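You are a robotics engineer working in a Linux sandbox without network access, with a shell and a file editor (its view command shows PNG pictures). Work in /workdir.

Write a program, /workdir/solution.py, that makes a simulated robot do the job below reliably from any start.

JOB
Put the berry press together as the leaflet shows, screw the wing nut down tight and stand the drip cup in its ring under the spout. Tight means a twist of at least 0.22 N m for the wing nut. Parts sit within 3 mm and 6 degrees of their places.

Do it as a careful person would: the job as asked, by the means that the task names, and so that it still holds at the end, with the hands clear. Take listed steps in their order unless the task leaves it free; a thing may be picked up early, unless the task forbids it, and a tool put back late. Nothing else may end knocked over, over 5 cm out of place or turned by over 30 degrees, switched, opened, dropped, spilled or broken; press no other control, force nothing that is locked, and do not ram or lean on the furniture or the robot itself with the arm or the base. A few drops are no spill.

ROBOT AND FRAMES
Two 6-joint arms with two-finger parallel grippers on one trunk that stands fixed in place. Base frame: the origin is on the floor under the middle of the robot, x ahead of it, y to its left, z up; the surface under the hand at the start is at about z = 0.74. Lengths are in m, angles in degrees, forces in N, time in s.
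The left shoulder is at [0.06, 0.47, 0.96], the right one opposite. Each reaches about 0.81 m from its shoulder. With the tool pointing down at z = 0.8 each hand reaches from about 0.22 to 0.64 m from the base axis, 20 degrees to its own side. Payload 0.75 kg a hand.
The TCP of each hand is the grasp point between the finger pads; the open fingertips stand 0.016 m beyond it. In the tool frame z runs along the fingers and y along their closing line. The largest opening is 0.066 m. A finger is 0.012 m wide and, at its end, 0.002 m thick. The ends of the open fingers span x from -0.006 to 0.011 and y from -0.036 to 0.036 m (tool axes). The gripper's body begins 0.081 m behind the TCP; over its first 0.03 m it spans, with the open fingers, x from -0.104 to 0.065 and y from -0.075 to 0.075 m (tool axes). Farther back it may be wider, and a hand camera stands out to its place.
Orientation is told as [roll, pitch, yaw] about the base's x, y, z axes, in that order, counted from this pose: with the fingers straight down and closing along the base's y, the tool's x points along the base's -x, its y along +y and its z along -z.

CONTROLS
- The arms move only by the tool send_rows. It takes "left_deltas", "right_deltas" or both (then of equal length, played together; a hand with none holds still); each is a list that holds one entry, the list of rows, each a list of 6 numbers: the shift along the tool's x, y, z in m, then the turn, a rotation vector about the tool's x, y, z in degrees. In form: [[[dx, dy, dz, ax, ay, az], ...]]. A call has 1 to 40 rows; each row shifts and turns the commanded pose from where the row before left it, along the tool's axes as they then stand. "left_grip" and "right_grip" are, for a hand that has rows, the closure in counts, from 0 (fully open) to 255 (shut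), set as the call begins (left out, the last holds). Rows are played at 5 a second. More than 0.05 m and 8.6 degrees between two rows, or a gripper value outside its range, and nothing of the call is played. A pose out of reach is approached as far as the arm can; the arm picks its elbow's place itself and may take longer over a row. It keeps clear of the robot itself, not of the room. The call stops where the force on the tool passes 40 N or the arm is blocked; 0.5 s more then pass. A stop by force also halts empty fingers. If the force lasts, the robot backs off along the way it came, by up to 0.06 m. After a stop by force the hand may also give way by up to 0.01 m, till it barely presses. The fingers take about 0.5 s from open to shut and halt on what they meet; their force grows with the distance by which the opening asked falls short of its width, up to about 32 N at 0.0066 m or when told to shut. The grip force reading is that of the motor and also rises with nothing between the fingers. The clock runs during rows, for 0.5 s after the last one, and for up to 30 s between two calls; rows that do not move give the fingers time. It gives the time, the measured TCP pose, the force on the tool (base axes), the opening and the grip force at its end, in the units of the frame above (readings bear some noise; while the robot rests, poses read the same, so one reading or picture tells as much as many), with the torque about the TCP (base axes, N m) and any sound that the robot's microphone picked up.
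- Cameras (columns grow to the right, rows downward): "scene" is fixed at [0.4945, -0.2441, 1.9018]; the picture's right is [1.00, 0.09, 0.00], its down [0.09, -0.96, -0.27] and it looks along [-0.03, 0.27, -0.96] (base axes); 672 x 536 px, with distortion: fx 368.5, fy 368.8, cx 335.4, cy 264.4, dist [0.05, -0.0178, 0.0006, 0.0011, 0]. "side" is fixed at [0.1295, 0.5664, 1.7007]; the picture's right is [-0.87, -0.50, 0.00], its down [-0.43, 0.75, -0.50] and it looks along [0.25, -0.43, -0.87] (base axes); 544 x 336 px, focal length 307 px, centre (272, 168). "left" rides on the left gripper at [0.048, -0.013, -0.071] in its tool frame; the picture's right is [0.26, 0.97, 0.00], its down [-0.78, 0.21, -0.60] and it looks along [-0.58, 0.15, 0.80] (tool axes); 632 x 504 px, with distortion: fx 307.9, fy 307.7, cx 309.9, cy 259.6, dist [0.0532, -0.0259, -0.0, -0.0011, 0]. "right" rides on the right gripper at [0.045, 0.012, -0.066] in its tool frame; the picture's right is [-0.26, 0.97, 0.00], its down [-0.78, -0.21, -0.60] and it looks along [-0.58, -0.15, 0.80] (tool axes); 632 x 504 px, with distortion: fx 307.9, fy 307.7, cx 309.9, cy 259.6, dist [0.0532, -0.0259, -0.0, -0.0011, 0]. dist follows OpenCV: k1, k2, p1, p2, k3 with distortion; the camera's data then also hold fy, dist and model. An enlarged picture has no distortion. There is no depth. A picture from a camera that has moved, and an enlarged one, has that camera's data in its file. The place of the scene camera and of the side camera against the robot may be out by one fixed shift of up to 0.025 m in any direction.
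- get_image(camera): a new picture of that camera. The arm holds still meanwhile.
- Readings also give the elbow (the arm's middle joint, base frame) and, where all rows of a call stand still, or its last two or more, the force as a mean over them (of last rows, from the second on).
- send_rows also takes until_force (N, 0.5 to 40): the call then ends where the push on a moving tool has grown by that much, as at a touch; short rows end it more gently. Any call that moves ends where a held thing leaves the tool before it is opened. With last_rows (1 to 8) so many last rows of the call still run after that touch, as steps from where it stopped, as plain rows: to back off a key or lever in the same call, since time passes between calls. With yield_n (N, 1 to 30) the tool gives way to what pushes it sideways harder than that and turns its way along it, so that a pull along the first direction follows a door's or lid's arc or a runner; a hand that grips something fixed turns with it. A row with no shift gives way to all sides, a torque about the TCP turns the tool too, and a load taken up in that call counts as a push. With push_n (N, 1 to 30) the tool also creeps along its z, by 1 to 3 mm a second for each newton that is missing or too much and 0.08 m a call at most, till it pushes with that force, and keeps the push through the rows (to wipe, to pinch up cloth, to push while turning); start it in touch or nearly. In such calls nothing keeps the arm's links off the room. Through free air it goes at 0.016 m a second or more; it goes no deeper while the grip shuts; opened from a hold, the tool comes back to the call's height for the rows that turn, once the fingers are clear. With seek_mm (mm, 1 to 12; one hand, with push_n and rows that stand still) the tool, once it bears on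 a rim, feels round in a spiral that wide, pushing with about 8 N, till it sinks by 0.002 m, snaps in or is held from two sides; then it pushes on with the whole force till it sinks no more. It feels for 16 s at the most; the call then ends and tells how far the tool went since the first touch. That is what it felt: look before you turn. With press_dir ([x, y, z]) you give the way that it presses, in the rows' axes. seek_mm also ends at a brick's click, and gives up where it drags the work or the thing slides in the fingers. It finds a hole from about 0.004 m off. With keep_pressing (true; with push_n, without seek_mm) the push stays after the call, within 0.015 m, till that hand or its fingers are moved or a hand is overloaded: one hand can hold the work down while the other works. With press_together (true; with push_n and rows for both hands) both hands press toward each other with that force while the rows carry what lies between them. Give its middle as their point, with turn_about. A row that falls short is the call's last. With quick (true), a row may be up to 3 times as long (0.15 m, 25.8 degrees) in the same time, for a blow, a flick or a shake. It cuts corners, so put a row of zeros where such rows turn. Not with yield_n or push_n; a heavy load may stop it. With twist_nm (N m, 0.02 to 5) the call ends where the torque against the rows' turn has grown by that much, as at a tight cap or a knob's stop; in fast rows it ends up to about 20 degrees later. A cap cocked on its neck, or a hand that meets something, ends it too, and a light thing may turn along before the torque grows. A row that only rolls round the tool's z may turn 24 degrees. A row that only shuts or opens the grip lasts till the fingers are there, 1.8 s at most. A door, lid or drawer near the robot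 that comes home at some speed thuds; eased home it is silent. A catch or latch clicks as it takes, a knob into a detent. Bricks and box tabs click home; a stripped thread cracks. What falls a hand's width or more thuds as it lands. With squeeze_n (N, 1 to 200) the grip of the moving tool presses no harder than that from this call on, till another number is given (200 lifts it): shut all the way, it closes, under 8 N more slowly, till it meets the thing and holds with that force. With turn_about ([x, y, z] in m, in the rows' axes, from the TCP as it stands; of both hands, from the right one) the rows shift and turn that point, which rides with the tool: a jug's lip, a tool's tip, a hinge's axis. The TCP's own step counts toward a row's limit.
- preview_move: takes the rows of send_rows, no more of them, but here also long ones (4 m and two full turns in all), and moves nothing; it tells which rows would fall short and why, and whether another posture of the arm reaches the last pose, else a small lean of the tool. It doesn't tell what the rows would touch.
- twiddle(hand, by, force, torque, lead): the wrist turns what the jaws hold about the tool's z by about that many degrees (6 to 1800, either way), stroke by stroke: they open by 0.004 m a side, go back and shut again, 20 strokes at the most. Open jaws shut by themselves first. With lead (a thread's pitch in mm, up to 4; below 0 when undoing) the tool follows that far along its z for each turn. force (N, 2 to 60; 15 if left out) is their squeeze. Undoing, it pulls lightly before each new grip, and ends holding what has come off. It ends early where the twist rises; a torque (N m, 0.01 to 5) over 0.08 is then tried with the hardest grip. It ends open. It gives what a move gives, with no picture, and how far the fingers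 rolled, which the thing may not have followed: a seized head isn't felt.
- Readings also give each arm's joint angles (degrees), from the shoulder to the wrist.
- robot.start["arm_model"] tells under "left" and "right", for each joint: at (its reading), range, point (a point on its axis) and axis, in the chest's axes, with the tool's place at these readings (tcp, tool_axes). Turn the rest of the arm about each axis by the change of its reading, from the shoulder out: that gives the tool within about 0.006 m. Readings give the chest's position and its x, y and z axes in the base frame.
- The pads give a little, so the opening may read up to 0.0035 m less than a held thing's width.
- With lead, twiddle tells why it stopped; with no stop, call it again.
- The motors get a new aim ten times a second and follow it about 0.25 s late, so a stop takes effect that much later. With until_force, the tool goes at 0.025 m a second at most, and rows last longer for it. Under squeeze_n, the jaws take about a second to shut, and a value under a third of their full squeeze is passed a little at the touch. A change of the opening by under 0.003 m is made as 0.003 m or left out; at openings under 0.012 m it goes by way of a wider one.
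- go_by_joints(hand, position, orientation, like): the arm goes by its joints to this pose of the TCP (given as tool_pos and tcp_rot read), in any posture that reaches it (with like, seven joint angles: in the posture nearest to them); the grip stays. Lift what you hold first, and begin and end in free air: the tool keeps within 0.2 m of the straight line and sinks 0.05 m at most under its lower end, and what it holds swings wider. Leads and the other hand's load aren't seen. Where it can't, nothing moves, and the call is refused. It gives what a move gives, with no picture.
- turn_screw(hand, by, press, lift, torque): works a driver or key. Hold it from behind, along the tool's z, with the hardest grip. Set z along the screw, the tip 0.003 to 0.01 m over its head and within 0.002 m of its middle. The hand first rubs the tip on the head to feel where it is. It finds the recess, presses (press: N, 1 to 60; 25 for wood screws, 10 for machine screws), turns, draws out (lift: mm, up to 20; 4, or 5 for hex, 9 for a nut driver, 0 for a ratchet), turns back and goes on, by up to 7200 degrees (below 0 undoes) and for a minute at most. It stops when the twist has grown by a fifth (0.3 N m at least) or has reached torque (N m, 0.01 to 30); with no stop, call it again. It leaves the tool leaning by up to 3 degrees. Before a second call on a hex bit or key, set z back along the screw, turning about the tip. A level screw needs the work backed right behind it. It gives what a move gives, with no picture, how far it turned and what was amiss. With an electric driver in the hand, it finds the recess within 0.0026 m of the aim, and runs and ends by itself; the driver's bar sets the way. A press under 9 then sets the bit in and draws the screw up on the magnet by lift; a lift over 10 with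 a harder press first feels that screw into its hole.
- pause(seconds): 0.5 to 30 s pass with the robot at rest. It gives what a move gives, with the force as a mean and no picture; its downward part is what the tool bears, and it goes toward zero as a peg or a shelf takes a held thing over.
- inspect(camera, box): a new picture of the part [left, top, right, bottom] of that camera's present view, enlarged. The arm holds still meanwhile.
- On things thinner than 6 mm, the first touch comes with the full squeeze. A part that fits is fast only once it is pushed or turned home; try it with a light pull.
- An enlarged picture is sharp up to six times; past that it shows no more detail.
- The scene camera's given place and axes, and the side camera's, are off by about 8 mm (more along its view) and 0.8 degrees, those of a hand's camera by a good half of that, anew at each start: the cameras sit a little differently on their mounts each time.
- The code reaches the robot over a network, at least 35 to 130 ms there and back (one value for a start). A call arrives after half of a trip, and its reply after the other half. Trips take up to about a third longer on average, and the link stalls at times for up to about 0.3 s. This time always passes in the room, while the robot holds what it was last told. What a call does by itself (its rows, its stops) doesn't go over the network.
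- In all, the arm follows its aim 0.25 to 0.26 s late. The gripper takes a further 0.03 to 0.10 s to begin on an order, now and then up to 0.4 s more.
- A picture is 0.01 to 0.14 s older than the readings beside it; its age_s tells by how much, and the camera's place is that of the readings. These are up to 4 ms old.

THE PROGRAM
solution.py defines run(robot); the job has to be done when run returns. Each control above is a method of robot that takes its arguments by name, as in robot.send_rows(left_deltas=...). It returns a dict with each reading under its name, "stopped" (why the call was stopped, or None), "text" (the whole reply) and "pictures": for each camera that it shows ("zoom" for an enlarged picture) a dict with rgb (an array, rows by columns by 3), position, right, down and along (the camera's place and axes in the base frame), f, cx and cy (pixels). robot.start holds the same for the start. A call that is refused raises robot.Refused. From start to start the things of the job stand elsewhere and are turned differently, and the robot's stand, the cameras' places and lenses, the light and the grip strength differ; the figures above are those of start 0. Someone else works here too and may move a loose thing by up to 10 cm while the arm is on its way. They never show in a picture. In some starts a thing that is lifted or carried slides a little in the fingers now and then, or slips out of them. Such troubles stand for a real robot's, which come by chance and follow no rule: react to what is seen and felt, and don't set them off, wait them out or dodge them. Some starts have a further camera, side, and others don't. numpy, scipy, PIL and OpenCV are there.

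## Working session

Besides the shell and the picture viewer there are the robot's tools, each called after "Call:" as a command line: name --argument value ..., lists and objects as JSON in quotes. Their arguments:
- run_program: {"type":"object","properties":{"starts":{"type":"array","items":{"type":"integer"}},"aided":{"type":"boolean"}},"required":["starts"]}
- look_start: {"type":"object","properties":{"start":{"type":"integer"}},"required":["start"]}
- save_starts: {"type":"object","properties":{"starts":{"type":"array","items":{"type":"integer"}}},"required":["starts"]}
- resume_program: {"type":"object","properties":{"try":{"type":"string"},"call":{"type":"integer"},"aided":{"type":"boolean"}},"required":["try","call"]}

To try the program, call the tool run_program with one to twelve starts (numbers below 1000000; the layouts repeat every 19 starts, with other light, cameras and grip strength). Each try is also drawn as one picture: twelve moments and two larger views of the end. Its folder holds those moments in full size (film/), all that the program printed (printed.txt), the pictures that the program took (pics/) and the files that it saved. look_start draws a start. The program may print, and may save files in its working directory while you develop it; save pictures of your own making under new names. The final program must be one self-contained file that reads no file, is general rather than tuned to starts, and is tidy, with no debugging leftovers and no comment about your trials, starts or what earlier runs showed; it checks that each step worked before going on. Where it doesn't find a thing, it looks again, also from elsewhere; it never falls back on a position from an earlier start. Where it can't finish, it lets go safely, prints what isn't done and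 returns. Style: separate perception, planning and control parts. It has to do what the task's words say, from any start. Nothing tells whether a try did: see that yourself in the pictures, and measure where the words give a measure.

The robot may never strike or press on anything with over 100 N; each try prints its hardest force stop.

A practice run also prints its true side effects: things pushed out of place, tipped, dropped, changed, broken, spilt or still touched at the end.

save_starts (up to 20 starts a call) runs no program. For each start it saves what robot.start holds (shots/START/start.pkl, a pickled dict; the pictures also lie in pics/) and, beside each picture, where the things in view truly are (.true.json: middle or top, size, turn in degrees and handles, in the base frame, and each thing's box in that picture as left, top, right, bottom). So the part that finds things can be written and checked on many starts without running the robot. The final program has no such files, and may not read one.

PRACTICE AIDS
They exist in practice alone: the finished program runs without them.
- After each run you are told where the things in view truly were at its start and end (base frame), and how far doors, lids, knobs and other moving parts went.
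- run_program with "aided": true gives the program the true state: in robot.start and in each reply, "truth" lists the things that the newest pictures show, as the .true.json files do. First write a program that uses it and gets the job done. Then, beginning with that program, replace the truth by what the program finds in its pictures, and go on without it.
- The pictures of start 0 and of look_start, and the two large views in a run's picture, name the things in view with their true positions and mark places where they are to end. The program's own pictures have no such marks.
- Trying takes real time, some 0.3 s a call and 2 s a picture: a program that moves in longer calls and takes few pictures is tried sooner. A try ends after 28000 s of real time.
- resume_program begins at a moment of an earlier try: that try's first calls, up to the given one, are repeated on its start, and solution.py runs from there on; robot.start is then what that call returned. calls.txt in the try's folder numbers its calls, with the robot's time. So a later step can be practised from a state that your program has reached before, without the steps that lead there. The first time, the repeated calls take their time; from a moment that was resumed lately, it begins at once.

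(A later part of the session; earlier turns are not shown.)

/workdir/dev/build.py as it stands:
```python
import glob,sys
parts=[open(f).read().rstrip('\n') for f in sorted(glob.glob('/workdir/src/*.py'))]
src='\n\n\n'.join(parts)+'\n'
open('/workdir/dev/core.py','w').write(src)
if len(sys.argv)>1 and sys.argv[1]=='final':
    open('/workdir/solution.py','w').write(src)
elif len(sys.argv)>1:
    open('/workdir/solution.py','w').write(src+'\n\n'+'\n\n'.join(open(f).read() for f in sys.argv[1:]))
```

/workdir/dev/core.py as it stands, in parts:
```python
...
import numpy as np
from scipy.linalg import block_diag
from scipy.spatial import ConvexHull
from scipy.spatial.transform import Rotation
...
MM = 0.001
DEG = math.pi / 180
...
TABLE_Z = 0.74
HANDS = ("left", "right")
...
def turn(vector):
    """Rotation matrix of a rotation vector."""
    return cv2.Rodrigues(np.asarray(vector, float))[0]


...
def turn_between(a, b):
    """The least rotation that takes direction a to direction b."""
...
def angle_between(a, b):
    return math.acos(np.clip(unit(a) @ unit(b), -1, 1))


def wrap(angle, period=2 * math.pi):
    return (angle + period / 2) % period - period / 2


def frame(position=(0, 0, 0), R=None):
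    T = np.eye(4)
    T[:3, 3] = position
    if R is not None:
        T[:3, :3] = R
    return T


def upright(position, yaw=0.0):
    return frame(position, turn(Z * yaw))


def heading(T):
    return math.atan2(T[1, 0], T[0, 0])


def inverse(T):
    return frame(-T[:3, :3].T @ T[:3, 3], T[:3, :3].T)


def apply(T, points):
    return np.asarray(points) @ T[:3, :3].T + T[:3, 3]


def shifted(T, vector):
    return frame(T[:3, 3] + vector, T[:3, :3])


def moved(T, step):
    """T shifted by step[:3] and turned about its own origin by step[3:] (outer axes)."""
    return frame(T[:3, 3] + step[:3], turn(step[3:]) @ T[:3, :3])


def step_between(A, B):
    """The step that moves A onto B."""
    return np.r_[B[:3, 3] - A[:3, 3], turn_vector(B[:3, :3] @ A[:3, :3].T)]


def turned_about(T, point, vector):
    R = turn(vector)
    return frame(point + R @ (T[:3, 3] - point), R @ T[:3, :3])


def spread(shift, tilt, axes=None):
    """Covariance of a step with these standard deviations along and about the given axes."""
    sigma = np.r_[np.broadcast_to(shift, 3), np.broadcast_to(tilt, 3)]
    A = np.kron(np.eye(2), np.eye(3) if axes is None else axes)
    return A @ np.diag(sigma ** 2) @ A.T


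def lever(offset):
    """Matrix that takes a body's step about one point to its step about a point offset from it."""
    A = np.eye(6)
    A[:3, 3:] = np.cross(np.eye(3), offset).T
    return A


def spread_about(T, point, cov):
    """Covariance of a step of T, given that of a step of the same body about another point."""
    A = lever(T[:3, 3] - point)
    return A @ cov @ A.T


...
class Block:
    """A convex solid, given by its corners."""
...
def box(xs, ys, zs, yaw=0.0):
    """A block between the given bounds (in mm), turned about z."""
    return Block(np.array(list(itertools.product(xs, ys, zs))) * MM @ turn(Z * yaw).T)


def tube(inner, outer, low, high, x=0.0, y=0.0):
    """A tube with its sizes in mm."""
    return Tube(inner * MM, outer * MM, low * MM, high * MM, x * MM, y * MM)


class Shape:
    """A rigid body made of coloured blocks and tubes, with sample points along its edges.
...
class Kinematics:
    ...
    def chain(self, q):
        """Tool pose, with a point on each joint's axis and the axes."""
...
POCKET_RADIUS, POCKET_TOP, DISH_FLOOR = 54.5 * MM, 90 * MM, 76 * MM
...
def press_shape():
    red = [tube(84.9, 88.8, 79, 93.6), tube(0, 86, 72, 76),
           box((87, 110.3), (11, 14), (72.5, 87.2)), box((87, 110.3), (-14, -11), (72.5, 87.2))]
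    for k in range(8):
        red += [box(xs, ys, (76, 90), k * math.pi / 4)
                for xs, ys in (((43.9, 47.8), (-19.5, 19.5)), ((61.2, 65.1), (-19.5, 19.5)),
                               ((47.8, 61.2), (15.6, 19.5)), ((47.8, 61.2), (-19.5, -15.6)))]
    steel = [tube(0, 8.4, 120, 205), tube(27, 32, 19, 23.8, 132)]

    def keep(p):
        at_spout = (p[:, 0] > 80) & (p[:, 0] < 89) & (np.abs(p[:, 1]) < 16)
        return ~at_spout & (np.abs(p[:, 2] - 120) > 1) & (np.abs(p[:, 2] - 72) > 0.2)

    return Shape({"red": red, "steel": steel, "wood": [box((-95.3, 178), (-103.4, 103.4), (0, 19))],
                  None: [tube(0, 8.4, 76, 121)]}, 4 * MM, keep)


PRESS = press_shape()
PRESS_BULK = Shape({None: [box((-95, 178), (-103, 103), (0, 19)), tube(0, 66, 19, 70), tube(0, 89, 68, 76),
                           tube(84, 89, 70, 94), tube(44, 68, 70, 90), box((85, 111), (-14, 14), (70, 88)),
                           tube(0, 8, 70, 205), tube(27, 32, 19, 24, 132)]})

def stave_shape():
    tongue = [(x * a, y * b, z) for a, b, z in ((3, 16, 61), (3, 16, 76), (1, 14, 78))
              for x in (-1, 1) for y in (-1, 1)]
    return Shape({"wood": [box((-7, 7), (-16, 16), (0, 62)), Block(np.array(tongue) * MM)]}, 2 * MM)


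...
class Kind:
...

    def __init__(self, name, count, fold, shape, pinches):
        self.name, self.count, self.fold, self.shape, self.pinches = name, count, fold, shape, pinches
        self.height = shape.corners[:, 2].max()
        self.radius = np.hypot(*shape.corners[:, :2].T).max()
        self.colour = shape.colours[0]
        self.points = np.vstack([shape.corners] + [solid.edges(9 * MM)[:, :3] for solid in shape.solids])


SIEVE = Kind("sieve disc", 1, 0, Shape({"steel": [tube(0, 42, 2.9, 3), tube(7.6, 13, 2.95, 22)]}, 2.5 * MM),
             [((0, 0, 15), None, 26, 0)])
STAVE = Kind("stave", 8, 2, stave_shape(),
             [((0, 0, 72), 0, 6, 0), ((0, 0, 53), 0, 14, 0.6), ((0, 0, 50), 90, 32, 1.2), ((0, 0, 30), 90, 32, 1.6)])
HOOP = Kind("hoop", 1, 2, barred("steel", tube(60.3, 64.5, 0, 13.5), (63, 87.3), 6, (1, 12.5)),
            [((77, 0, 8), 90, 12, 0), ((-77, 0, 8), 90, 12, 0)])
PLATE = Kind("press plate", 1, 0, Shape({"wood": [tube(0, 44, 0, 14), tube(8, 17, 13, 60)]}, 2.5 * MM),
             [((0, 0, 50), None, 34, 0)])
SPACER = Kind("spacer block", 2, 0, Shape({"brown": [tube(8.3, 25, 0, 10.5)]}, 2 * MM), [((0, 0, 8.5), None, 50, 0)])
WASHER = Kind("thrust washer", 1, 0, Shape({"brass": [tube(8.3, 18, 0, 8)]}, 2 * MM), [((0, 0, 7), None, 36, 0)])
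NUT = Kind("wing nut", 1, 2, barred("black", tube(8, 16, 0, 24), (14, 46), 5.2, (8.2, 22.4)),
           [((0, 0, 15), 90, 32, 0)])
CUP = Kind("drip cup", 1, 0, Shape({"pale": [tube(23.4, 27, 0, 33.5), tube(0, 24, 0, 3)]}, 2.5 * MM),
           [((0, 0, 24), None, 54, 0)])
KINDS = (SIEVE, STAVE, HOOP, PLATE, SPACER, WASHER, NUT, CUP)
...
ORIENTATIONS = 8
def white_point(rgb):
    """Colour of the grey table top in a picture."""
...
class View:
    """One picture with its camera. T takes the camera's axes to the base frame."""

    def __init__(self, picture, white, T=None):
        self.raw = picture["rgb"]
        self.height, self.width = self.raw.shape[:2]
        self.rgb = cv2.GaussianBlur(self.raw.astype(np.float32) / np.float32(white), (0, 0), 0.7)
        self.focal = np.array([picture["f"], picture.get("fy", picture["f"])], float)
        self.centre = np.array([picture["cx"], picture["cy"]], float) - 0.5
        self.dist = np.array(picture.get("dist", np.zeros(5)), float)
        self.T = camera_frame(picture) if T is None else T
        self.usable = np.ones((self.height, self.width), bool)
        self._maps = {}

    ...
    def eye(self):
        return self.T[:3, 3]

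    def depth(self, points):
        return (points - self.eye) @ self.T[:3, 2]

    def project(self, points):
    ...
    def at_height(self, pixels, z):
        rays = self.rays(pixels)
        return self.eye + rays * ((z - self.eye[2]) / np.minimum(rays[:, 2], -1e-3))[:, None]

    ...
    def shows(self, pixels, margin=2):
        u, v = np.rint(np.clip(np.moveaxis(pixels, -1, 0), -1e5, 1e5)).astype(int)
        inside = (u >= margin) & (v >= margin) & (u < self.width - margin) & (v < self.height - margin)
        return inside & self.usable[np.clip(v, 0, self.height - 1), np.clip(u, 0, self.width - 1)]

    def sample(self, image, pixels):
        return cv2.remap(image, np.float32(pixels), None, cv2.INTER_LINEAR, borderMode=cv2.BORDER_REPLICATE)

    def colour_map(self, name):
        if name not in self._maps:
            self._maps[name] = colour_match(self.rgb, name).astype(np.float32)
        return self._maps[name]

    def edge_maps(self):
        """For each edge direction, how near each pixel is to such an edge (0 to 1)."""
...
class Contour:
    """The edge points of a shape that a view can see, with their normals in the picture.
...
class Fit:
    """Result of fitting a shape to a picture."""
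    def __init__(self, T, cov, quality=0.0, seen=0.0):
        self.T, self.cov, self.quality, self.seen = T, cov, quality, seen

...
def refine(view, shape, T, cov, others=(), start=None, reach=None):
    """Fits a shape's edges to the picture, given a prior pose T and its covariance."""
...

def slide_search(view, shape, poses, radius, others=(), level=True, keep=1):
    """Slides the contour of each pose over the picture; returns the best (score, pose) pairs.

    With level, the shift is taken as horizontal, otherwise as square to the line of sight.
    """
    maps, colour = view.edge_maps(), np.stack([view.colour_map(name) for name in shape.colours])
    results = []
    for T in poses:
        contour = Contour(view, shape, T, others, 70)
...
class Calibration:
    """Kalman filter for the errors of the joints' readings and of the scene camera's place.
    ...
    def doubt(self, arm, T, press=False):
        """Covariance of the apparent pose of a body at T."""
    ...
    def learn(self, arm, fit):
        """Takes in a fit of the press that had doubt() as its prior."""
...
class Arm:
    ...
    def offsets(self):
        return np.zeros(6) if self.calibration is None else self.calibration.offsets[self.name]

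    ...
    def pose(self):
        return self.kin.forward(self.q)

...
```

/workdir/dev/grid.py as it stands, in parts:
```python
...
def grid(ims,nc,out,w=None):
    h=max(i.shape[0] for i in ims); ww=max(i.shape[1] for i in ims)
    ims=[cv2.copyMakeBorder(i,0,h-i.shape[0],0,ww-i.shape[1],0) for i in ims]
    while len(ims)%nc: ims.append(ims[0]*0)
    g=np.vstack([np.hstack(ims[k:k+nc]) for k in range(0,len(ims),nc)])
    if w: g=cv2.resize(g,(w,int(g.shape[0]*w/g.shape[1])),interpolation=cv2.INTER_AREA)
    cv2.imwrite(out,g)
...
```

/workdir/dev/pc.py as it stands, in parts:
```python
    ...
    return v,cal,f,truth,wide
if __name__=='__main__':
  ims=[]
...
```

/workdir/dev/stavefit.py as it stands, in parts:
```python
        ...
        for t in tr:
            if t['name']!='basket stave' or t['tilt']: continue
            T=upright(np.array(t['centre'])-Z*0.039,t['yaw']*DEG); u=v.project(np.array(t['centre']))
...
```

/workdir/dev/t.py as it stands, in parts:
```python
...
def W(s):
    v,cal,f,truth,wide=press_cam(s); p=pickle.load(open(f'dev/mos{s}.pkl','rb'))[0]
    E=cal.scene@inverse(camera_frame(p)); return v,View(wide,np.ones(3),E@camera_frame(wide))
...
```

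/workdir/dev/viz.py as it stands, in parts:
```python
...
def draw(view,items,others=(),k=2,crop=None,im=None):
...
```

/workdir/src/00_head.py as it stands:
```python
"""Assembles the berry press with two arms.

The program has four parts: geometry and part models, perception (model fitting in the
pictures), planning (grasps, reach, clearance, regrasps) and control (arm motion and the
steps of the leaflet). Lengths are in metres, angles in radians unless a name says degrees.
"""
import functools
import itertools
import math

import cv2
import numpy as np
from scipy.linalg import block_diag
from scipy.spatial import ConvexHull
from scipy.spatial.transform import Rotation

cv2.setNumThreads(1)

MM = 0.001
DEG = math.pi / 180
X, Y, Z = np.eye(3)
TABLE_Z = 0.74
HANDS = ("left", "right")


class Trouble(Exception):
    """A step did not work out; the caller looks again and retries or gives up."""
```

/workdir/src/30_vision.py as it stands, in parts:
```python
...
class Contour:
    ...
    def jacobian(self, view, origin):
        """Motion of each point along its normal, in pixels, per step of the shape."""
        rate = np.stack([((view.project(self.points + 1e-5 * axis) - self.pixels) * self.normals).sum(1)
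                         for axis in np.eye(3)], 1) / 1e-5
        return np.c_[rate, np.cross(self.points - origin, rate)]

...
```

```bash
cd /workdir && export OMP_NUM_THREADS=1 && python3 - <<'EOF'
import re
p='src/30_vision.py'; s=open(p).read()
i=s.index('def slide_search')
s=s[:i]+'''def slide_search(view, shape, poses, radius, others=(), worth=None, resolution=750):
    """Slides the contour of each pose over the picture; returns (score, pose) pairs, best first.

    The poses lie close together and slide level. worth weighs the picture's pixels.
    """
    middle = np.mean([apply(T, shape.middle) for T in poses], axis=0)
    reach, half = int(radius * resolution) + 1, int((radius + 1.3 * shape.radius) * resolution) + 8
    window, source = view.window(middle, half, resolution)
    weight = 1.0 if worth is None else view.sample(worth, source)
    size = (2 * reach + 1,) * 2
    edges, colours = (sliding_window_view(maps, size, axis=(1, 2)) for maps in (
        window.edge_maps(), np.stack([window.colour_map(name) * weight for name in shape.colours])))
    remoteness = 0.03 * (np.square(np.indices(size) - reach)).sum(0) / reach ** 2
    results = []
    for T in poses:
        contour = Contour(window, shape, T, others, 64)
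        if len(contour) < 12:
            continue

        def at(offset):
            corner = np.rint(contour.pixels + offset * contour.normals).astype(int) - reach
            return np.clip(corner, 0, window.width - size[0]).T[::-1]

        bins = np.rint(np.arctan2(*contour.normals.T[::-1]) * ORIENTATIONS / math.pi).astype(int) % ORIENTATIONS
        kinds = np.argmax([chosen for _, chosen in contour.colours], axis=0)
        inside, outside = colours[(kinds, *at(-1.5))], colours[(kinds, *at(2.5))]
        outside[~contour.crease] = 1 - outside[~contour.crease]
        score = (edges[(bins, *at(0))] * (0.2 + 0.8 * inside) + 0.25 * inside * outside).mean(0)
        score *= min(1.0, 0.5 + 0.7 * contour.seen / contour.possible)
        row, column = np.unravel_index(np.argmax(score - remoteness), size)
        point = apply(T, shape.middle)
        place = window.at_height(window.project(point) + [column - reach, row - reach], point[2])[0]
        results.append((score[row, column], shifted(T, place - point)))
    return sorted(results, key=lambda pair: -pair[0])
'''
s=s.replace('''    def colour_map(self, name):''','''    def window(self, point, half, resolution):
        """A small square view that looks straight at a point, and its pixels' places in this one."""
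        R = turn_between(self.T[:3, 2], point - self.eye) @ self.T[:3, :3]
        size, focal = 2 * half + 1, resolution * np.linalg.norm(point - self.eye)
        line = (np.arange(2 * size) - size + 0.5) / (2 * focal)
        points = self.eye + np.dstack([*np.meshgrid(line, line), np.ones((2 * size, 2 * size))]) @ R.T
        pixels = np.float32(self.project(points))
        rgb, pixels = (cv2.resize(image, (size, size), interpolation=cv2.INTER_AREA)
                       for image in (self.sample(self.rgb, pixels), pixels))
        window = View(dict(rgb=rgb, f=focal, cx=size / 2, cy=size / 2), 1, frame(self.eye, R), blur=0.4)
        window.usable = self.shows(pixels)
        return window, pixels

    def outline(self, shape, T):
        """Mask of the pixels that the hulls of a shape's solids cover."""
        mask = np.zeros((self.height, self.width), np.uint8)
        for solid in shape.solids:
            corners = apply(T, solid.corners)
            if self.depth(corners).min() > 0.01:
                cv2.fillConvexPoly(mask, cv2.convexHull(np.int32(self.project(corners).round())), 1)
        return mask > 0

    def colour_map(self, name):''')
s=s.replace("def __init__(self, picture, white, T=None):","def __init__(self, picture, white, T=None, blur=0.7):").replace("np.float32(white), (0, 0), 0.7)","np.float32(white), (0, 0), blur)")
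s=s.replace('''    "steel":''','''    "paper": ((-0.08, 0.09), (-0.05, 0.16), (1.15, 3.0)),
    "steel":''')
open(p,'w').write(s)
p='src/00_head.py'; s=open(p).read()
s=s.replace("from scipy.linalg","from numpy.lib.stride_tricks import sliding_window_view\nfrom scipy.linalg")
open(p,'w').write(s)
p='src/20_models.py'; s=open(p).read()
s=s.replace('''def stave_shape():''','''RACK = Shape({"tray": [box((-127, 127), (-160, 160), (0, 8))]
              + [box((-75, 75), (y - 4, y + 4), (8, 18)) for y in (43.5, 113)]
              + [box((x - 20.5, x + 20.5), (y - 11.8, y + 11.8), (8, 20))
                 for x in (-93, -31, 31, 93) for y in (-55.5, -125.3)]}, 6 * MM)
TRAY = Shape({"tray": [box((-124, 124), (-160, 160), (0, 8))], None: [tube(0, 9, 8, 16, 87, 5)]}, 6 * MM)
LEAFLET = Shape({"paper": [Block(np.array([(x, y + back, z) for x in (-210, 210) for y, z in ((0, 1), (150, 261))
                                           for back in (0, 4)]) * MM)],
                 None: [box((-210, 210), (4, 190), (0, 3))]}, 8 * MM, lambda p: p[:, 2] < 130)


def stave_shape():''')
s=s.replace('''    def __init__(self, name, count, fold, shape, pinches):
        self.name, self.count, self.fold, self.shape, self.pinches = name, count, fold, shape, pinches''','''    def __init__(self, name, count, fold, shape, pinches, leans=()):
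        self.name, self.count, self.fold, self.shape, self.pinches = name, count, fold, shape, pinches
        self.postures = [turn(Z * yaw * DEG) for yaw in (range(0, 180, 12) if fold else [0])]
        self.postures += [turn(Z * yaw * DEG) @ turn(lean * DEG) for lean in leans for yaw in range(0, 360, 15)]''')
s=s.replace("((0, 0, 30), 90, 32, 1.6)])","((0, 0, 30), 90, 32, 1.6)],\n             leans=(90 * Y, 70 * Y, 50 * Y, 90 * X))")
open(p,'w').write(s)
EOF
cat > src/36_world.py <<'EOF'
class Item:
    """A thing on the table: a fixture, or a part if it has a kind."""

    def __init__(self, shape, T, kind=None):
        self.shape, self.T, self.kind = shape, T, kind
        self.placed = False

    @property
    def middle(self):
        return apply(self.T, self.shape.middle)

    def distance(self, points):
        return self.shape.distance(apply(inverse(self.T), points))


class World:
    """What is known of the things on the table."""

    def __init__(self, calibration):
        self.calibration = calibration
        self.fixtures, self.parts = [], []

    @property
    def press(self):
        return self.calibration.press

    def items(self, without=()):
        things = [Item(PRESS_BULK, self.press)] + self.fixtures + self.parts
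        return [item for item in things if item not in without]

    def sights(self, without=()):
        """Shapes and poses of what may hide something."""
        return [(item.shape, item.T) for item in self.items(without)]

    def ground(self, points):
        """Height of the table, or of a low fixture on it, under each point."""
        levels = TABLE_Z + np.arange(0.5, 22) * MM
        probes = np.repeat(np.array(points, float)[..., None, :], len(levels), axis=-2)
        probes[..., 2] = levels
        inside = np.any([item.distance(probes) < 0 for item in self.items(self.parts)], axis=0)
        return TABLE_Z + (inside * np.arange(1, len(levels) + 1)).max(-1) * MM

    def rest(self, kind, T, eye, tip=False):
        """The pose lowered along the line of sight onto the ground, and if asked tipped as the ground demands."""
        for _ in range(2):
            points, middle = apply(T, kind.points), apply(T, kind.shape.middle)
            gaps = points[:, 2] - self.ground(points)
            if tip:
                arms = np.c_[np.ones(len(points)), (points - middle)[:, :2]]
                plane = linprog([1, 0, 0], -arms, gaps, bounds=[(None, None), (-0.4, 0.4), (-0.4, 0.4)]).x
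                T, gaps = turned_about(T, middle, [plane[2], -plane[1], 0]), gaps + arms[:, 1:] @ plane[1:]
            T = shifted(T, (middle - eye) / (eye[2] - middle[2]) * gaps.min())
        return T
EOF
cat > src/37_detect.py <<'EOF'
def colour_patches(view, name, least_area):
    """Table points under the middles of the patches of a colour, the largest first."""
    mask = cv2.morphologyEx(np.uint8(view.colour_map(name) > 0.5), cv2.MORPH_OPEN, np.ones((5, 5)))
    _, labels, stats, middles = cv2.connectedComponentsWithStats(mask)
    least = least_area * view.scale(TABLE_Z * Z) ** 2
    return [middles[k] for k in np.argsort(-stats[1:, 4]) + 1 if stats[k, 4] > least]


def find_press(view):
    """A first calibration from the press in the overhead view, or None."""
    for pixel in colour_patches(view, "red", 0.004)[:2]:
        place = view.at_height(pixel, TABLE_Z + DISH_FLOOR)[0] - DISH_FLOOR * Z
        poses = [upright(place, yaw * DEG) for yaw in range(0, 360, 6)]
        for _, T in slide_search(view, PRESS, poses, 25 * MM, resolution=400)[:1]:
            calibration = Calibration(view.T, T)
            fit = refine(view, PRESS, T, calibration.doubt(None, T, press=True)[0], reach=10)
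            if fit.quality > 0.55:
                calibration.learn(None, fit)
                return calibration
    return None


def find_fixture(view, world, shape, places):
    """Searches round places in the press's frame for a tray or the leaflet, which face the robot as it does."""
    found = []
    for x, y in places:
        poses = [world.press @ upright([x, y, 0], yaw * DEG) for yaw in range(-21, 22, 3)]
        found += slide_search(view, shape, poses, 130 * MM, resolution=300)[:1]
    for _, T in sorted(found, key=lambda pair: -pair[0])[:1]:
        fit = refine(view, shape, T, spread((6 * MM, 6 * MM, 1.5 * MM), (0.2 * DEG, 0.2 * DEG, 2 * DEG)), reach=14)
        if fit.quality > 0.45:
            world.fixtures.append(Item(shape, fit.T))


def fit_resting(view, world, kind, T, others):
    """Refines a rough pose of a part that rests on the table."""
    lying = T[2, 2] < 0.9
    start = world.rest(kind, T, view.eye, tip=not lying and kind is not STAVE)
    slope = 9 * DEG if lying else 1 * DEG + 0.5 * angle_between(start[:3, 2], Z)
    cov = spread_about(start, apply(start, kind.shape.middle),
                       spread((4 * MM, 4 * MM, 4 * MM if lying else 2 * MM), (slope, slope, 7 * DEG)))
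    return refine(view, kind.shape, start, cov, others)


def detect(view, world, kind):
    """Adds to the world the parts of a kind that it lacks and that the view shows."""
    colour = view.colour_map(kind.colour)
    worth = np.ones_like(colour)
    for item in world.items():
        if item.kind or item.shape in (PRESS_BULK, LEAFLET):
            worth[view.outline(item.shape, item.T)] = 0.0 if item.kind is kind else 0.6
    cell = float(np.clip(4 * MM * (view.eye[2] - TABLE_Z) / kind.height, 25 * MM, 110 * MM))
    cells = [np.array([x, y, TABLE_Z]) for x in np.arange(0.16 + cell, 0.84 + cell, 1.8 * cell)
             for y in np.arange(-0.82 + cell, 0.82 + cell, 1.8 * cell)]
    hunches = {}
    while sum(part.kind is kind for part in world.parts) < kind.count:
        others, fresh = world.sights(), cv2.integral(colour * (worth > 0.9))
        for k, place in enumerate(cells):
            if k not in hunches:
                hunches[k] = best_in_cell(view, world, kind, place, cell, others, worth, fresh)
        best = max(hunches.values(), key=lambda fit: fit.merit)
        if best.merit < 0.5:
            return
        part = Item(kind.shape, best.T, kind)
        part.merit = best.merit
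        world.parts.append(part)
        worth[view.outline(part.shape, part.T)] = 0
        hunches = {k: fit for k, fit in hunches.items()
                   if np.linalg.norm(apply(fit.T, kind.shape.middle) - part.middle) > 70 * MM}


def best_in_cell(view, world, kind, place, cell, others, worth, fresh):
    """The best fit of a kind near a place. fresh sums up the unexplained pixels of its colour."""
    best, middle = Fit(np.eye(4), None), place + Z * kind.height / 2
    pixel, scale = view.project(middle), view.scale(middle)
    (u0, v0), (u1, v1) = (np.clip(pixel + side * cell * scale, 0, (view.width, view.height)).astype(int)
                          for side in (-1, 1))
    if view.depth(middle) < 0.05 or fresh[v1, u1] - fresh[v0, u1] - fresh[v1, u0] + fresh[v0, u0] < 8e-5 * scale ** 2:
        return best
    poses = [frame(place - R @ kind.shape.middle * [1, 1, 0] + Z * (4 * MM - (kind.shape.corners @ R[2]).min()), R)
             for R in kind.postures]
    found = slide_search(view, kind.shape, poses, cell, worth=worth)
    for score, T in [pair for pair in found if pair[0] > 0.3 and pair[1][2, 2] > 0.9][:3] + \
                    [pair for pair in found if pair[0] > 0.3 and pair[1][2, 2] < 0.9][:3]:
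        fit = fit_resting(view, world, kind, T, others)
        area = view.outline(kind.shape, fit.T)
        fit.merit = fit.quality * min(1.0, 0.4 + 0.8 * fit.seen) * min(1.0, 0.2 + worth[area].sum() / (area.sum() + 1))
        best = max(best, fit, key=lambda fit: fit.merit)
    return best
EOF
sed -i 's/from scipy.spatial import ConvexHull/from scipy.optimize import linprog\nfrom scipy.spatial import ConvexHull/' src/00_head.py
sed -i 's/        self.T, self.cov, self.quality, self.seen = T, cov, quality, seen/&\n        self.merit = quality * min(1.0, 0.4 + 0.8 * seen)/' src/30_vision.py
python3 dev/build.py
cat > dev/det.py <<'EOF'
import sys,time; sys.path.insert(0,'dev')
from core import *; from viz import *
NAME={k.name:k for k in KINDS}; NAME['basket stave']=STAVE
def survey(p):
    v=View(p,white_point(p['rgb'][250:750,400:1700]))
    cal=find_press(v); v.T=cal.scene; w=World(cal)
    find_fixture(v,w,RACK,[(-0.29,0.0)]); find_fixture(v,w,TRAY,[(0.33,0.0)]); find_fixture(v,w,LEAFLET,[(x,0.27) for x in(-.2,0,.2)])
    for k in (PLATE,SIEVE,CUP,SPACER,WASHER,NUT,HOOP,STAVE): detect(v,w,k)
    return v,w
def report(s,w,truth):
    pairs=[]
    for t in truth:
        c=[q for q in w.parts if q.kind is NAME[t['name']]]
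        q=min(c,key=lambda q:np.linalg.norm(q.middle-t['centre'])) if c else None
        pairs.append((t,q))
    d=np.array([q.middle-t['centre'] for t,q in pairs if q]); P=np.array([t['centre'] for t,q in pairs if q]); ok=np.linalg.norm(d-np.median(d,0),axis=1)<.02
    A=np.c_[np.ones(len(P)),P[:,:2]]; C=np.linalg.lstsq(A[ok],d[ok],rcond=None)[0]; C[:,2]=0
    out=[]
    for t,q in pairs:
        if q is None: out.append(f"MISSING {t['name']}"); continue
        e=(q.middle-t['centre']-np.r_[1,t['centre'][:2]]@C)*1000; tilt=angle_between(q.T[:3,2],Z)/DEG
        ye=wrap(heading(q.T)/DEG-t['yaw'],180) if q.kind.fold and t['tilt']<25 else 0
        if np.linalg.norm(e)>4 or abs(tilt-t['tilt'])>6 or abs(ye)>7 or q.merit<.65: out.append(f"{t['name']}@{t['centre'][:2]} e{np.round(e)} tilt {tilt:.0f}/{t['tilt']} yaw {ye:.0f} m{q.merit:.2f}")
    print(s,len(w.fixtures),len(w.parts),'|'.join(out),flush=True)
if __name__=='__main__':
    for s in eval(sys.argv[1]):
        p,truth,wide=pickle.load(open(f'dev/mos{s}.pkl','rb')); t=time.time()
        v,w=survey(p); print(round(time.time()-t),end='s '); report(s,w,truth)
        im=draw(v,[(i.shape,i.T,(0,255,0)) for i in w.fixtures+w.parts],k=1)
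        cv2.imwrite(f'dev/det{s}.png',im[100:900,100:2000])
EOF
python3 dev/det.py "[0,10]"
```

```text
38s Traceback (most recent call last):
  File "/workdir/dev/det.py", line 28, in <module>
    v,w=survey(p); print(round(time.time()-t),end='s '); report(s,w,truth)
                                                         ~~~~~~^^^^^^^^^^^
  File "/workdir/dev/det.py", line 13, in report
    c=[q for q in w.parts if q.kind is NAME[t['name']]]
                                       ~~~~^^^^^^^^^^^
KeyError: 'steel hoop'
```

```bash
cd /workdir && export OMP_NUM_THREADS=1 && sed -i "s/NAME\['basket stave'\]=STAVE/NAME['basket stave']=STAVE; NAME['steel hoop']=HOOP/" dev/det.py && python3 -m cProfile -s cumtime dev/det.py "[0]" | head -40
```

```text
39s 0 3 16 basket stave@[0.304, 0.435] e[-0.  2. -6.] tilt 0/0 yaw -1 m0.75|basket stave@[0.443, 0.488] e[ 0. -2. -1.] tilt 1/0 yaw -1 m0.63|basket stave@[0.264, 0.124] e[ 6. -3. 24.] tilt 55/90 yaw 0 m0.59|steel hoop@[0.481, 0.342] e[-0.  2. -5.] tilt 4/4 yaw -1 m0.87|press plate@[0.371, -0.382] e[0. 0. 2.] tilt 0/0 yaw 0 m0.61|thrust washer@[0.482, -0.401] e[ 0. -0.  1.] tilt 6/0 yaw 0 m0.87
         5341390 function calls (5318956 primitive calls) in 40.385 seconds

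   Ordered by: cumulative time

   ncalls  tottime  percall  cumtime  percall filename:lineno(function)
      201   14.800    0.074   33.101    0.165 core.py:778(slide_search)
     5051    0.913    0.000    7.368    0.001 core.py:650(__init__)
      201    1.021    0.005    6.450    0.032 core.py:595(window)
    27133    4.235    0.000    4.698    0.000 core.py:563(project)
   235915    4.327    0.000    4.327    0.000 {method 'reduce' of 'numpy.ufunc' objects}
      146    0.075    0.001    2.956    0.020 core.py:748(refine)
    10046    0.227    0.000    2.131    0.000 core.py:279(blocks_view)
      201    0.541    0.003    2.130    0.011 core.py:622(edge_maps)
     8468    0.036    0.000    2.122    0.000 {method 'mean' of 'numpy.ndarray' objects}
     8674    0.333    0.000    2.093    0.000 _methods.py:117(_mean)
     31/2    0.430    0.014    2.059    1.030 _highs_wrapper.py:306(check_option)
       71    0.004    0.000    1.592    0.022 __init__.py:1(<module>)
   107144    0.067    0.000    1.557    0.000 {method 'sum' of 'numpy.ndarray' objects}
   107144    0.039    0.000    1.489    0.000 _methods.py:49(_sum)
      654    0.668    0.001    1.359    0.002 core.py:532(colour_match)
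     5064    0.134    0.000    1.357    0.000 core.py:260(_exposed)
      212    0.011    0.000    1.302    0.006 core.py:617(colour_map)
     5051    0.027    0.000    1.197    0.000 core.py:276(edges)
     2327    0.019    0.000    1.158    0.000 core.py:273(distance)
      284    0.015    0.000    1.061    0.004 core.py:926(ground)
     1136    0.003    0.000    1.030    0.001 core.py:903(distance)
    42345    0.712    0.000    1.006    0.000 _index_tricks_impl.py:344(__getitem__)
     1710    0.013    0.000    1.002    0.001 core.py:592(sample)
    29047    0.415    0.000    1.001    0.000 core.py:290(passes_near)
    630/2    0.005    0.000    0.995    0.498 <frozen importlib._bootstrap>:1349(_find_and_load)
    628/2    0.003    0.000    0.995    0.498 <frozen importlib._bootstrap>:1304(_find_and_load_unlocked)
    601/2    0.002    0.000    0.995    0.497 <frozen importlib._bootstrap>:911(_load_unlocked)
    491/2    0.001    0.000    0.995    0.497 <frozen importlib._bootstrap_external>:1017(exec_module)
   1477/6    0.003    0.000    0.995    0.166 <frozen importlib._bootstrap>:480(_call_with_frames_removed)
     1710    0.989    0.001    0.989    0.001 {remap}
        1    0.000    0.000    0.985    0.985 core.py:955(find_press)
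        2    0.001    0.001    0.971    0.486 core.py:1(<module>)
     5690    0.398    0.000    0.898    0.000 core.py:587(shows)
     8722    0.255    0.000    0.891    0.000 core.py:148(distance)
```

View /workdir/dev/det0.png

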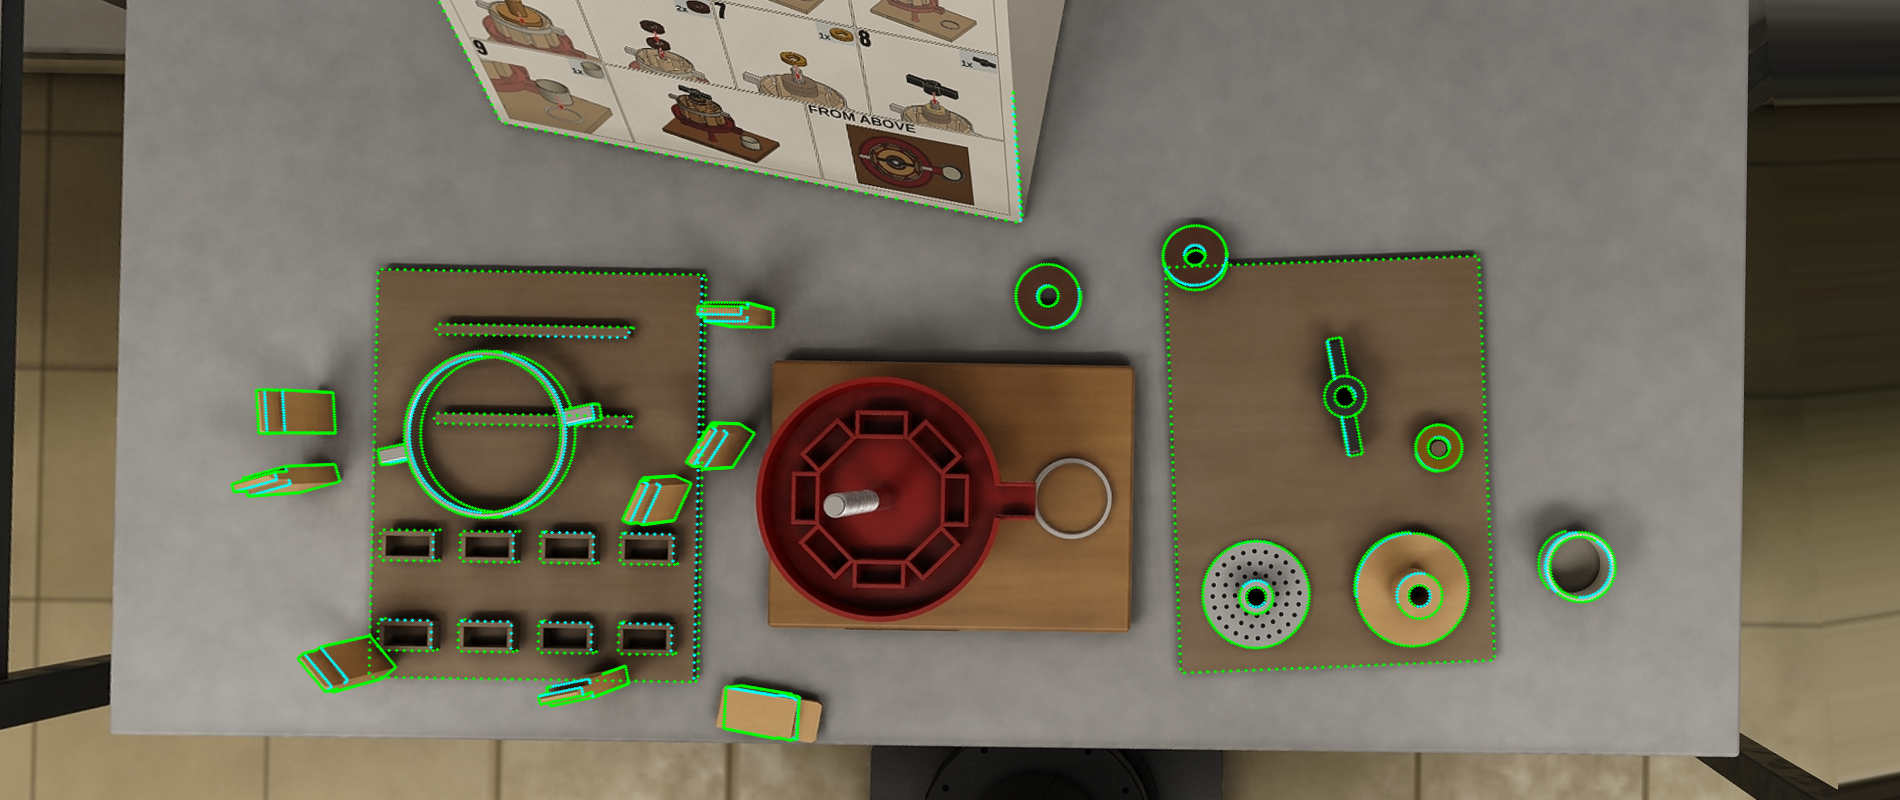

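```bash
cd /workdir && export OMP_NUM_THREADS=1 && cat > src/35_calibration.py <<'EOF'
class Calibration:
    """Kalman filter for the errors of the joints' readings and of the scene camera's place.

    Its state also holds the pose of the press, which serves as the common landmark.
    """

    PARTS = {"left": slice(0, 6), "right": slice(6, 12), "scene": slice(12, 18), "press": slice(18, 24)}
    UNMODELLED = (1.5 * MM, 0.45 * DEG)

    def __init__(self, scene, press):
        self.offsets = {hand: np.zeros(6) for hand in HANDS}
        self.scene, self.press = scene, press
        joints = np.diag((np.array([1.2, 1.2, 1.2, 2.5, 2.0, 1.5]) * DEG) ** 2)
        self.cov = block_diag(joints, joints, spread(15 * MM, 1 * DEG),
                              spread((40 * MM, 40 * MM, 1 * MM), (0.05 * DEG, 0.05 * DEG, 6 * DEG)))

    def sensitivity(self, arm, T, own):
        """How a body at T seems to move, seen from an arm or the scene camera, per error of the state."""
        H = np.zeros((6, 24))
        if arm is None:
            name, origin, J = "scene", self.scene[:3, 3], np.eye(6)
        else:
            name, origin, J = arm.name, arm.pose[:3, 3], arm.kin.jacobian(arm.q)
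        H[:, self.PARTS[name]] = -lever(T[:3, 3] - origin) @ J
        if own is None:
            H[:, self.PARTS["press"]] = np.eye(6)
        return H

    def doubt(self, arm, T, own=None):
        """Covariance of the apparent pose of the press, or of another body whose own covariance is given."""
        H = self.sensitivity(arm, T, own)
        cov = H @ self.cov @ H.T + (0 if own is None else own)
        if arm is None:
            return cov + spread(0.3 * MM, 0.2 * DEG)
        return cov + spread_about(T, arm.pose[:3, 3], spread(*self.UNMODELLED))

    def learn(self, arm, fit, T, own=None):
        """Takes in a fit that had T and its doubt() as the prior."""
        prior = self.doubt(arm, T, own)
        gain = self.cov @ self.sensitivity(arm, T, own).T @ np.linalg.inv(prior)
        change = gain @ step_between(T, fit.T)
        self.cov = self.cov - gain @ (prior - fit.cov) @ gain.T
        for hand in HANDS:
            self.offsets[hand] = self.offsets[hand] + change[self.PARTS[hand]]
        self.scene = moved(self.scene, change[self.PARTS["scene"]])
        self.press = moved(self.press, change[self.PARTS["press"]])
EOF
cat > src/37_detect.py <<'EOF'
ON_TABLE = spread((5 * MM, 5 * MM, 1 * MM), (0.1 * DEG, 0.1 * DEG, 2 * DEG))


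def find_press(view):
    """A first calibration from the press in the overhead view, or None."""
    mask = cv2.morphologyEx(np.uint8(view.colour_map("red") > 0.5), cv2.MORPH_OPEN, np.ones((5, 5)))
    _, _, stats, middles = cv2.connectedComponentsWithStats(mask)
    for k in np.argsort(-stats[1:, 4])[:2] + 1:
        place = view.at_height(middles[k], TABLE_Z + DISH_FLOOR)[0] - DISH_FLOOR * Z
        poses = [upright(place, yaw * DEG) for yaw in range(0, 360, 6)]
        for _, T in slide_search(view, PRESS, poses, 25 * MM, resolution=400)[:1]:
            calibration = Calibration(view.T, T)
            fit = refine(view, PRESS, T, calibration.doubt(None, T), reach=10)
            if fit.quality > 0.55:
                calibration.learn(None, fit, T)
                return calibration
    return None


def find_fixtures(view, world):
    """Finds the two trays beside the press and the leaflet behind it. The trays level the scene camera."""
    calibration, found = world.calibration, []
    for shape, places in ((RACK, [(-0.3, 0)]), (TRAY, [(0.33, 0)]), (LEAFLET, [(-0.22, 0.27), (0, 0.27), (0.22, 0.27)])):
        view.T, hits = calibration.scene, []
        for x, y in places:
            poses = [world.press @ upright([x, y, 0], yaw * DEG) for yaw in range(-21, 22, 3)]
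            hits += slide_search(view, shape, poses, 130 * MM, resolution=300)[:1]
        for _, T in sorted(hits, key=lambda pair: -pair[0])[:1]:
            fit = refine(view, shape, T, calibration.doubt(None, T, ON_TABLE), reach=14)
            if fit.quality > 0.45:
                found.append((shape, inverse(view.T) @ fit.T))
                if shape is not LEAFLET:
                    calibration.learn(None, fit, T, ON_TABLE)
    view.T = calibration.scene
    for shape, seen in found:
        T = view.T @ seen
        world.fixtures.append(Item(shape, upright([*T[:2, 3], TABLE_Z], heading(T))))


def fit_resting(view, world, kind, T, others, worth):
    """Refines a rough pose of a part on the table, and rates how well it explains the picture."""
    lying = T[2, 2] < 0.9
    start = world.rest(kind, T, view.eye, tip=kind is not STAVE)
    slope = 7 * DEG if lying else 1 * DEG + 0.3 * angle_between(start[:3, 2], Z)
    cov = spread_about(start, apply(start, kind.shape.middle), spread((3 * MM, 3 * MM, 2 * MM), (slope, slope, 6 * DEG)))
    fit = refine(view, kind.shape, start, cov, others)
    contour = Contour(view, kind.shape, fit.T, others, 100)
    if len(contour) < 12:
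        return Fit(T, cov)
    fit.merit *= min(1.0, 0.2 + view.sample(worth, (contour.pixels - 3 * contour.normals)[None]).mean())
    if kind is STAVE:
        beyond = (contour.pixels + 4 * contour.normals)[None, ~contour.crease]
        fit.merit *= 1 - 0.6 * (view.sample(view.colour_map(kind.colour), beyond) * view.sample(worth, beyond)).mean()
        if 0.15 < fit.T[2, 2] < 0.9 and not world.props_up(kind, fit.T):
            fit.merit *= 0.8
    return fit


def detect(view, world, kind, lying=False, least=0.5):
    """Adds to the world the parts of a kind that it lacks and that the view shows."""
    worth = np.ones((view.height, view.width), np.float32)
    for item in world.items():
        if item.kind or item.shape in (PRESS_BULK, LEAFLET):
            worth[view.outline(item.shape, item.T)] = 0.0 if item.kind is kind else 0.6
    cell = float(np.clip(4 * MM * (view.eye[2] - TABLE_Z) / kind.height, 25 * MM, 110 * MM))
    cells = [np.array([x, y, TABLE_Z]) for x in np.arange(0.16 + cell, 0.8 + cell, 1.8 * cell)
             for y in np.arange(-0.8 + cell, 0.8 + cell, 1.8 * cell)]
    hunches = {}
    while sum(part.kind is kind for part in world.parts) < kind.count:
        others, fresh = world.sights(), cv2.integral(view.colour_map(kind.colour) * (worth > 0.9))
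        for k, place in enumerate(cells):
            if k not in hunches:
                hunches[k] = [fit_resting(view, world, kind, T, others, worth)
                              for T in rough_poses(view, kind, place, cell, lying, worth, fresh)]
        best = max(itertools.chain(*hunches.values()), key=lambda fit: fit.merit, default=None)
        if best is None or best.merit < least:
            return
        part = Item(kind.shape, best.T, kind)
        part.merit = best.merit
        world.parts.append(part)
        worth[view.outline(part.shape, part.T)] = 0
        hunches = {k: fits for k, fits in hunches.items()
                   if all(np.linalg.norm(apply(fit.T, kind.shape.middle) - part.middle) > 55 * MM for fit in fits)}


def rough_poses(view, kind, place, cell, lying, worth, fresh):
    """Likely poses of a kind near a place. fresh sums up the unexplained pixels of its colour."""
    middle = place + Z * kind.height / 2
    pixel, scale = view.project(middle), view.scale(middle)
    (u0, v0), (u1, v1) = (np.clip(pixel + side * cell * scale, 0, (view.width, view.height)).astype(int)
                          for side in (-1, 1))
    if view.depth(middle) < 0.05 or fresh[v1, u1] - fresh[v0, u1] - fresh[v1, u0] + fresh[v0, u0] < 1e-4 * scale ** 2:
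        return []
    found = []
    for postures in kind.postures if lying else kind.postures[:1]:
        poses = [frame(place - R @ kind.shape.middle * [1, 1, 0] + Z * (4 * MM - (kind.shape.corners @ R[2]).min()), R)
                 for R in postures]
        found += slide_search(view, kind.shape, poses, cell, worth=worth)[:3 if kind is STAVE else 1]
    bar = max([0.25] + [0.75 * score for score, _ in found])
    return [T for score, T in found if score > bar]


def detect_all(view, world):
    """Looks for all missing parts: first those that are plain to see, then the doubtful ones."""
    for kind in (PLATE, SIEVE, CUP, SPACER, WASHER, NUT, HOOP, STAVE):
        detect(view, world, kind, least=0.66 if kind is STAVE else 0.5)
    detect(view, world, STAVE, lying=True, least=0.42)
EOF
python3 - <<'EOF'
p='src/20_models.py'; s=open(p).read()
s=s.replace('''        self.postures = [turn(Z * yaw * DEG) for yaw in (range(0, 180, 12) if fold else [0])]
        self.postures += [turn(Z * yaw * DEG) @ turn(lean * DEG) for lean in leans for yaw in range(0, 360, 15)]''','''        self.postures = [[turn(Z * yaw * DEG) for yaw in (range(0, 180, 12) if fold else [0])]]
        self.postures += [[turn(Z * yaw * DEG) @ turn(lean * DEG) for yaw in range(0, 360, 12)] for lean in leans]''')
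open(p,'w').write(s)
p='src/36_world.py'; s=open(p).read()
s+='''
    def props_up(self, kind, T):
        """Whether anything stands near enough to the raised part of a leaning body to bear it."""
        points = apply(T, kind.points)
        points = points[points[:, 2] > points[:, 2].min() + 7 * MM]
        return any(item.distance(points).min() < 6 * MM for item in self.items())
'''
open(p,'w').write(s)
p='src/30_vision.py'; s=open(p).read()
s=s.replace("resolution=750","resolution=550").replace("at(-1.5)","at(-1.3)").replace("at(2.5)","at(2.2)")
s=s.replace('''        score = (edges[(bins, *at(0))] * (0.2 + 0.8 * inside) + 0.25 * inside * outside).mean(0)''','''        edge = edges[(bins, *at(0))]
        score = (0.2 * edge + inside * (0.8 * edge + 0.25 * outside)).mean(0)''')
open(p,'w').write(s)
p='dev/det.py'; s=open(p).read()
i=s.index("    find_fixture(v"); j=s.index("    return v,w")
s=s[:i]+"    find_fixtures(v,w); detect_all(v,w)\n"+s[j:]
s=s.replace("m{q.merit:.2f}","m{q.merit:.2f}").replace("q.merit<.65","q.merit<.55")
open(p,'w').write(s)
EOF
python3 dev/build.py; (python3 dev/det.py "range(0,19,2)" > /tmp/a.txt 2>&1 & python3 dev/det.py "range(1,19,2)" > /tmp/b.txt 2>&1; wait); cat /tmp/a.txt /tmp/b.txt
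```

```text
23s 0 3 16 basket stave@[0.264, 0.124] e[ 88. -50.  43.] tilt 50/90 yaw 0 m0.57|steel hoop@[0.481, 0.342] e[-0. -0.  1.] tilt 4/4 yaw 67 m0.83|thrust washer@[0.482, -0.401] e[ 0.  0. -0.] tilt 10/0 yaw 0 m0.81
25s 2 3 16 basket stave@[0.344, 0.504] e[-2. -7. 12.] tilt 2/0 yaw 0 m0.82|basket stave@[0.394, 0.239] e[-0.  7.  5.] tilt 84/68 yaw 0 m0.63
25s 4 3 16 basket stave@[0.362, 0.37] e[ 1. -0.  1.] tilt 2/0 yaw -0 m0.53
14s 6 3 16 steel hoop@[0.511, 0.481] e[ 0.  1. -1.] tilt 5/5 yaw 8 m0.77|thrust washer@[0.518, -0.29] e[ 0.  0. -1.] tilt 10/0 yaw 0 m0.85
21s 8 3 16 basket stave@[0.507, 0.326] e[-3. -2. 13.] tilt 1/0 yaw -1 m0.60
28s 10 3 16 basket stave@[0.365, 0.586] e[-85.  -4.  30.] tilt 2/90 yaw 0 m0.73|basket stave@[0.501, 0.243] e[ 2.  4. 14.] tilt 50/71 yaw 0 m0.88|thrust washer@[0.458, -0.31] e[-0. -0.  0.] tilt 22/0 yaw 0 m0.93
23s 12 3 16 thrust washer@[0.431, -0.31] e[-0. -0. -2.] tilt 13/0 yaw 0 m0.69
19s 14 3 16 thrust washer@[0.458, -0.31] e[ 1.  0. -2.] tilt 7/0 yaw 0 m0.74
24s 16 3 16 
21s 18 3 16 basket stave@[0.293, 0.274] e[ 3. -3. -1.] tilt 0/0 yaw 2 m0.63|thrust washer@[0.445, -0.395] e[-0.  0.  0.] tilt 22/0 yaw 0 m0.82
16s 1 3 16 basket stave@[0.307, 0.316] e[-2. -5. 14.] tilt 2/0 yaw 1 m0.77|thrust washer@[0.458, -0.4] e[ 0. -0. -2.] tilt 12/0 yaw 0 m0.74
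24s 3 3 16 basket stave@[0.414, 0.173] e[ 8. 26.  6.] tilt 54/57 yaw 0 m0.84|basket stave@[0.422, 0.2] e[ 1. -1.  6.] tilt 54/57 yaw 0 m0.84|steel hoop@[0.471, 0.477] e[-0.  1. -2.] tilt 10/10 yaw -29 m0.77
20s 5 3 16 spacer block@[0.643, -0.109] e[ 1. -0. -4.] tilt 0/0 yaw 0 m0.79|thrust washer@[0.458, -0.21] e[ 0.  0. -2.] tilt 10/0 yaw 0 m0.72
22s 7 3 16 basket stave@[0.323, 0.104] e[ 1.  6. -7.] tilt 86/78 yaw 0 m0.57|basket stave@[0.523, 0.07] e[-5. -5. 15.] tilt 85/90 yaw 0 m0.83|press plate@[0.352, -0.505] e[-0. -1. -0.] tilt 0/0 yaw 0 m0.53
16s 9 3 16 thrust washer@[0.458, -0.51] e[-0. -0. -1.] tilt 22/0 yaw 0 m0.73
18s 11 3 16 
24s 13 3 16 basket stave@[0.493, 0.241] e[ 2.  6. 10.] tilt 51/71 yaw 0 m0.55|steel hoop@[0.578, 0.418] e[-1.  0. -1.] tilt 13/13 yaw -7 m0.75|press plate@[0.465, -0.427] e[ 0.  0. -1.] tilt 0/0 yaw 0 m0.53|thrust washer@[0.493, -0.298] e[-0.  0. -1.] tilt 19/0 yaw 0 m0.70
18s 15 3 15 basket stave@[0.421, 0.333] e[ 1. -3. 11.] tilt 1/0 yaw -0 m0.79|MISSING press plate
22s 17 3 15 basket stave@[0.319, 0.398] e[-0. -1. -1.] tilt 87/90 yaw 0 m0.52|basket stave@[0.36, 0.161] e[-66.  30.  -1.] tilt 1/0 yaw -3 m0.66|MISSING press plate
```

```bash
cd /workdir && export OMP_NUM_THREADS=1 && cat > dev/t.py <<'EOF'
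import sys,time; sys.path.insert(0,'dev')
from det import *
ims=[]
for s,name,xy in ((15,'press plate',None),(17,'press plate',None),(0,'s',(.264,.124)),(10,'s',(.365,.586)),(10,'s',(.36,.43)),(17,'s',(.36,.161)),(3,'s',(.42,.19)),(2,'s',(.394,.239))):
    p,truth,wide=pickle.load(open(f'dev/mos{s}.pkl','rb')); v=View(p,white_point(p['rgb'][250:750,400:1700]))
    c=np.r_[xy,.76] if xy else np.array([t['centre'] for t in truth if t['name']==name][0])
    u=v.project(c).astype(int); sl=np.s_[u[1]-80:u[1]+80,u[0]-80:u[0]+80]
    d=cv2.imread(f'dev/det{s}.png')[u[1]-180:u[1]-20,u[0]-180:u[0]-20]
    im=np.vstack([v.raw[sl][:,:,::-1],cv2.cvtColor(np.uint8(v.colour_map('wood')[sl]*255),8),d]); ims.append(cv2.resize(im,None,fx=1.5,fy=1.5))
    m=np.median(v.rgb[sl][v.rgb[sl].mean(2)>np.percentile(v.rgb[sl].mean(2),90)],0); print(s,m.mean(),-np.diff(np.log(m+.03)))
grid(ims,8,'dev/a.png')
EOF
python3 dev/t.py
```

```text
15 1.2348574 [0.19131164 0.29201862]
17 1.2925786 [0.17452359 0.3334804 ]
0 1.1895647 [0.19058631 0.35580498]
10 1.2870367 [0.17387024 0.32367554]
10 0.82041883 [0.14712556 0.20778053]
17 0.784945 [0.14964242 0.24018332]
3 0.9608632 [0.27162144 0.4371952 ]
2 1.0372524 [0.16662942 0.2454957 ]
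```

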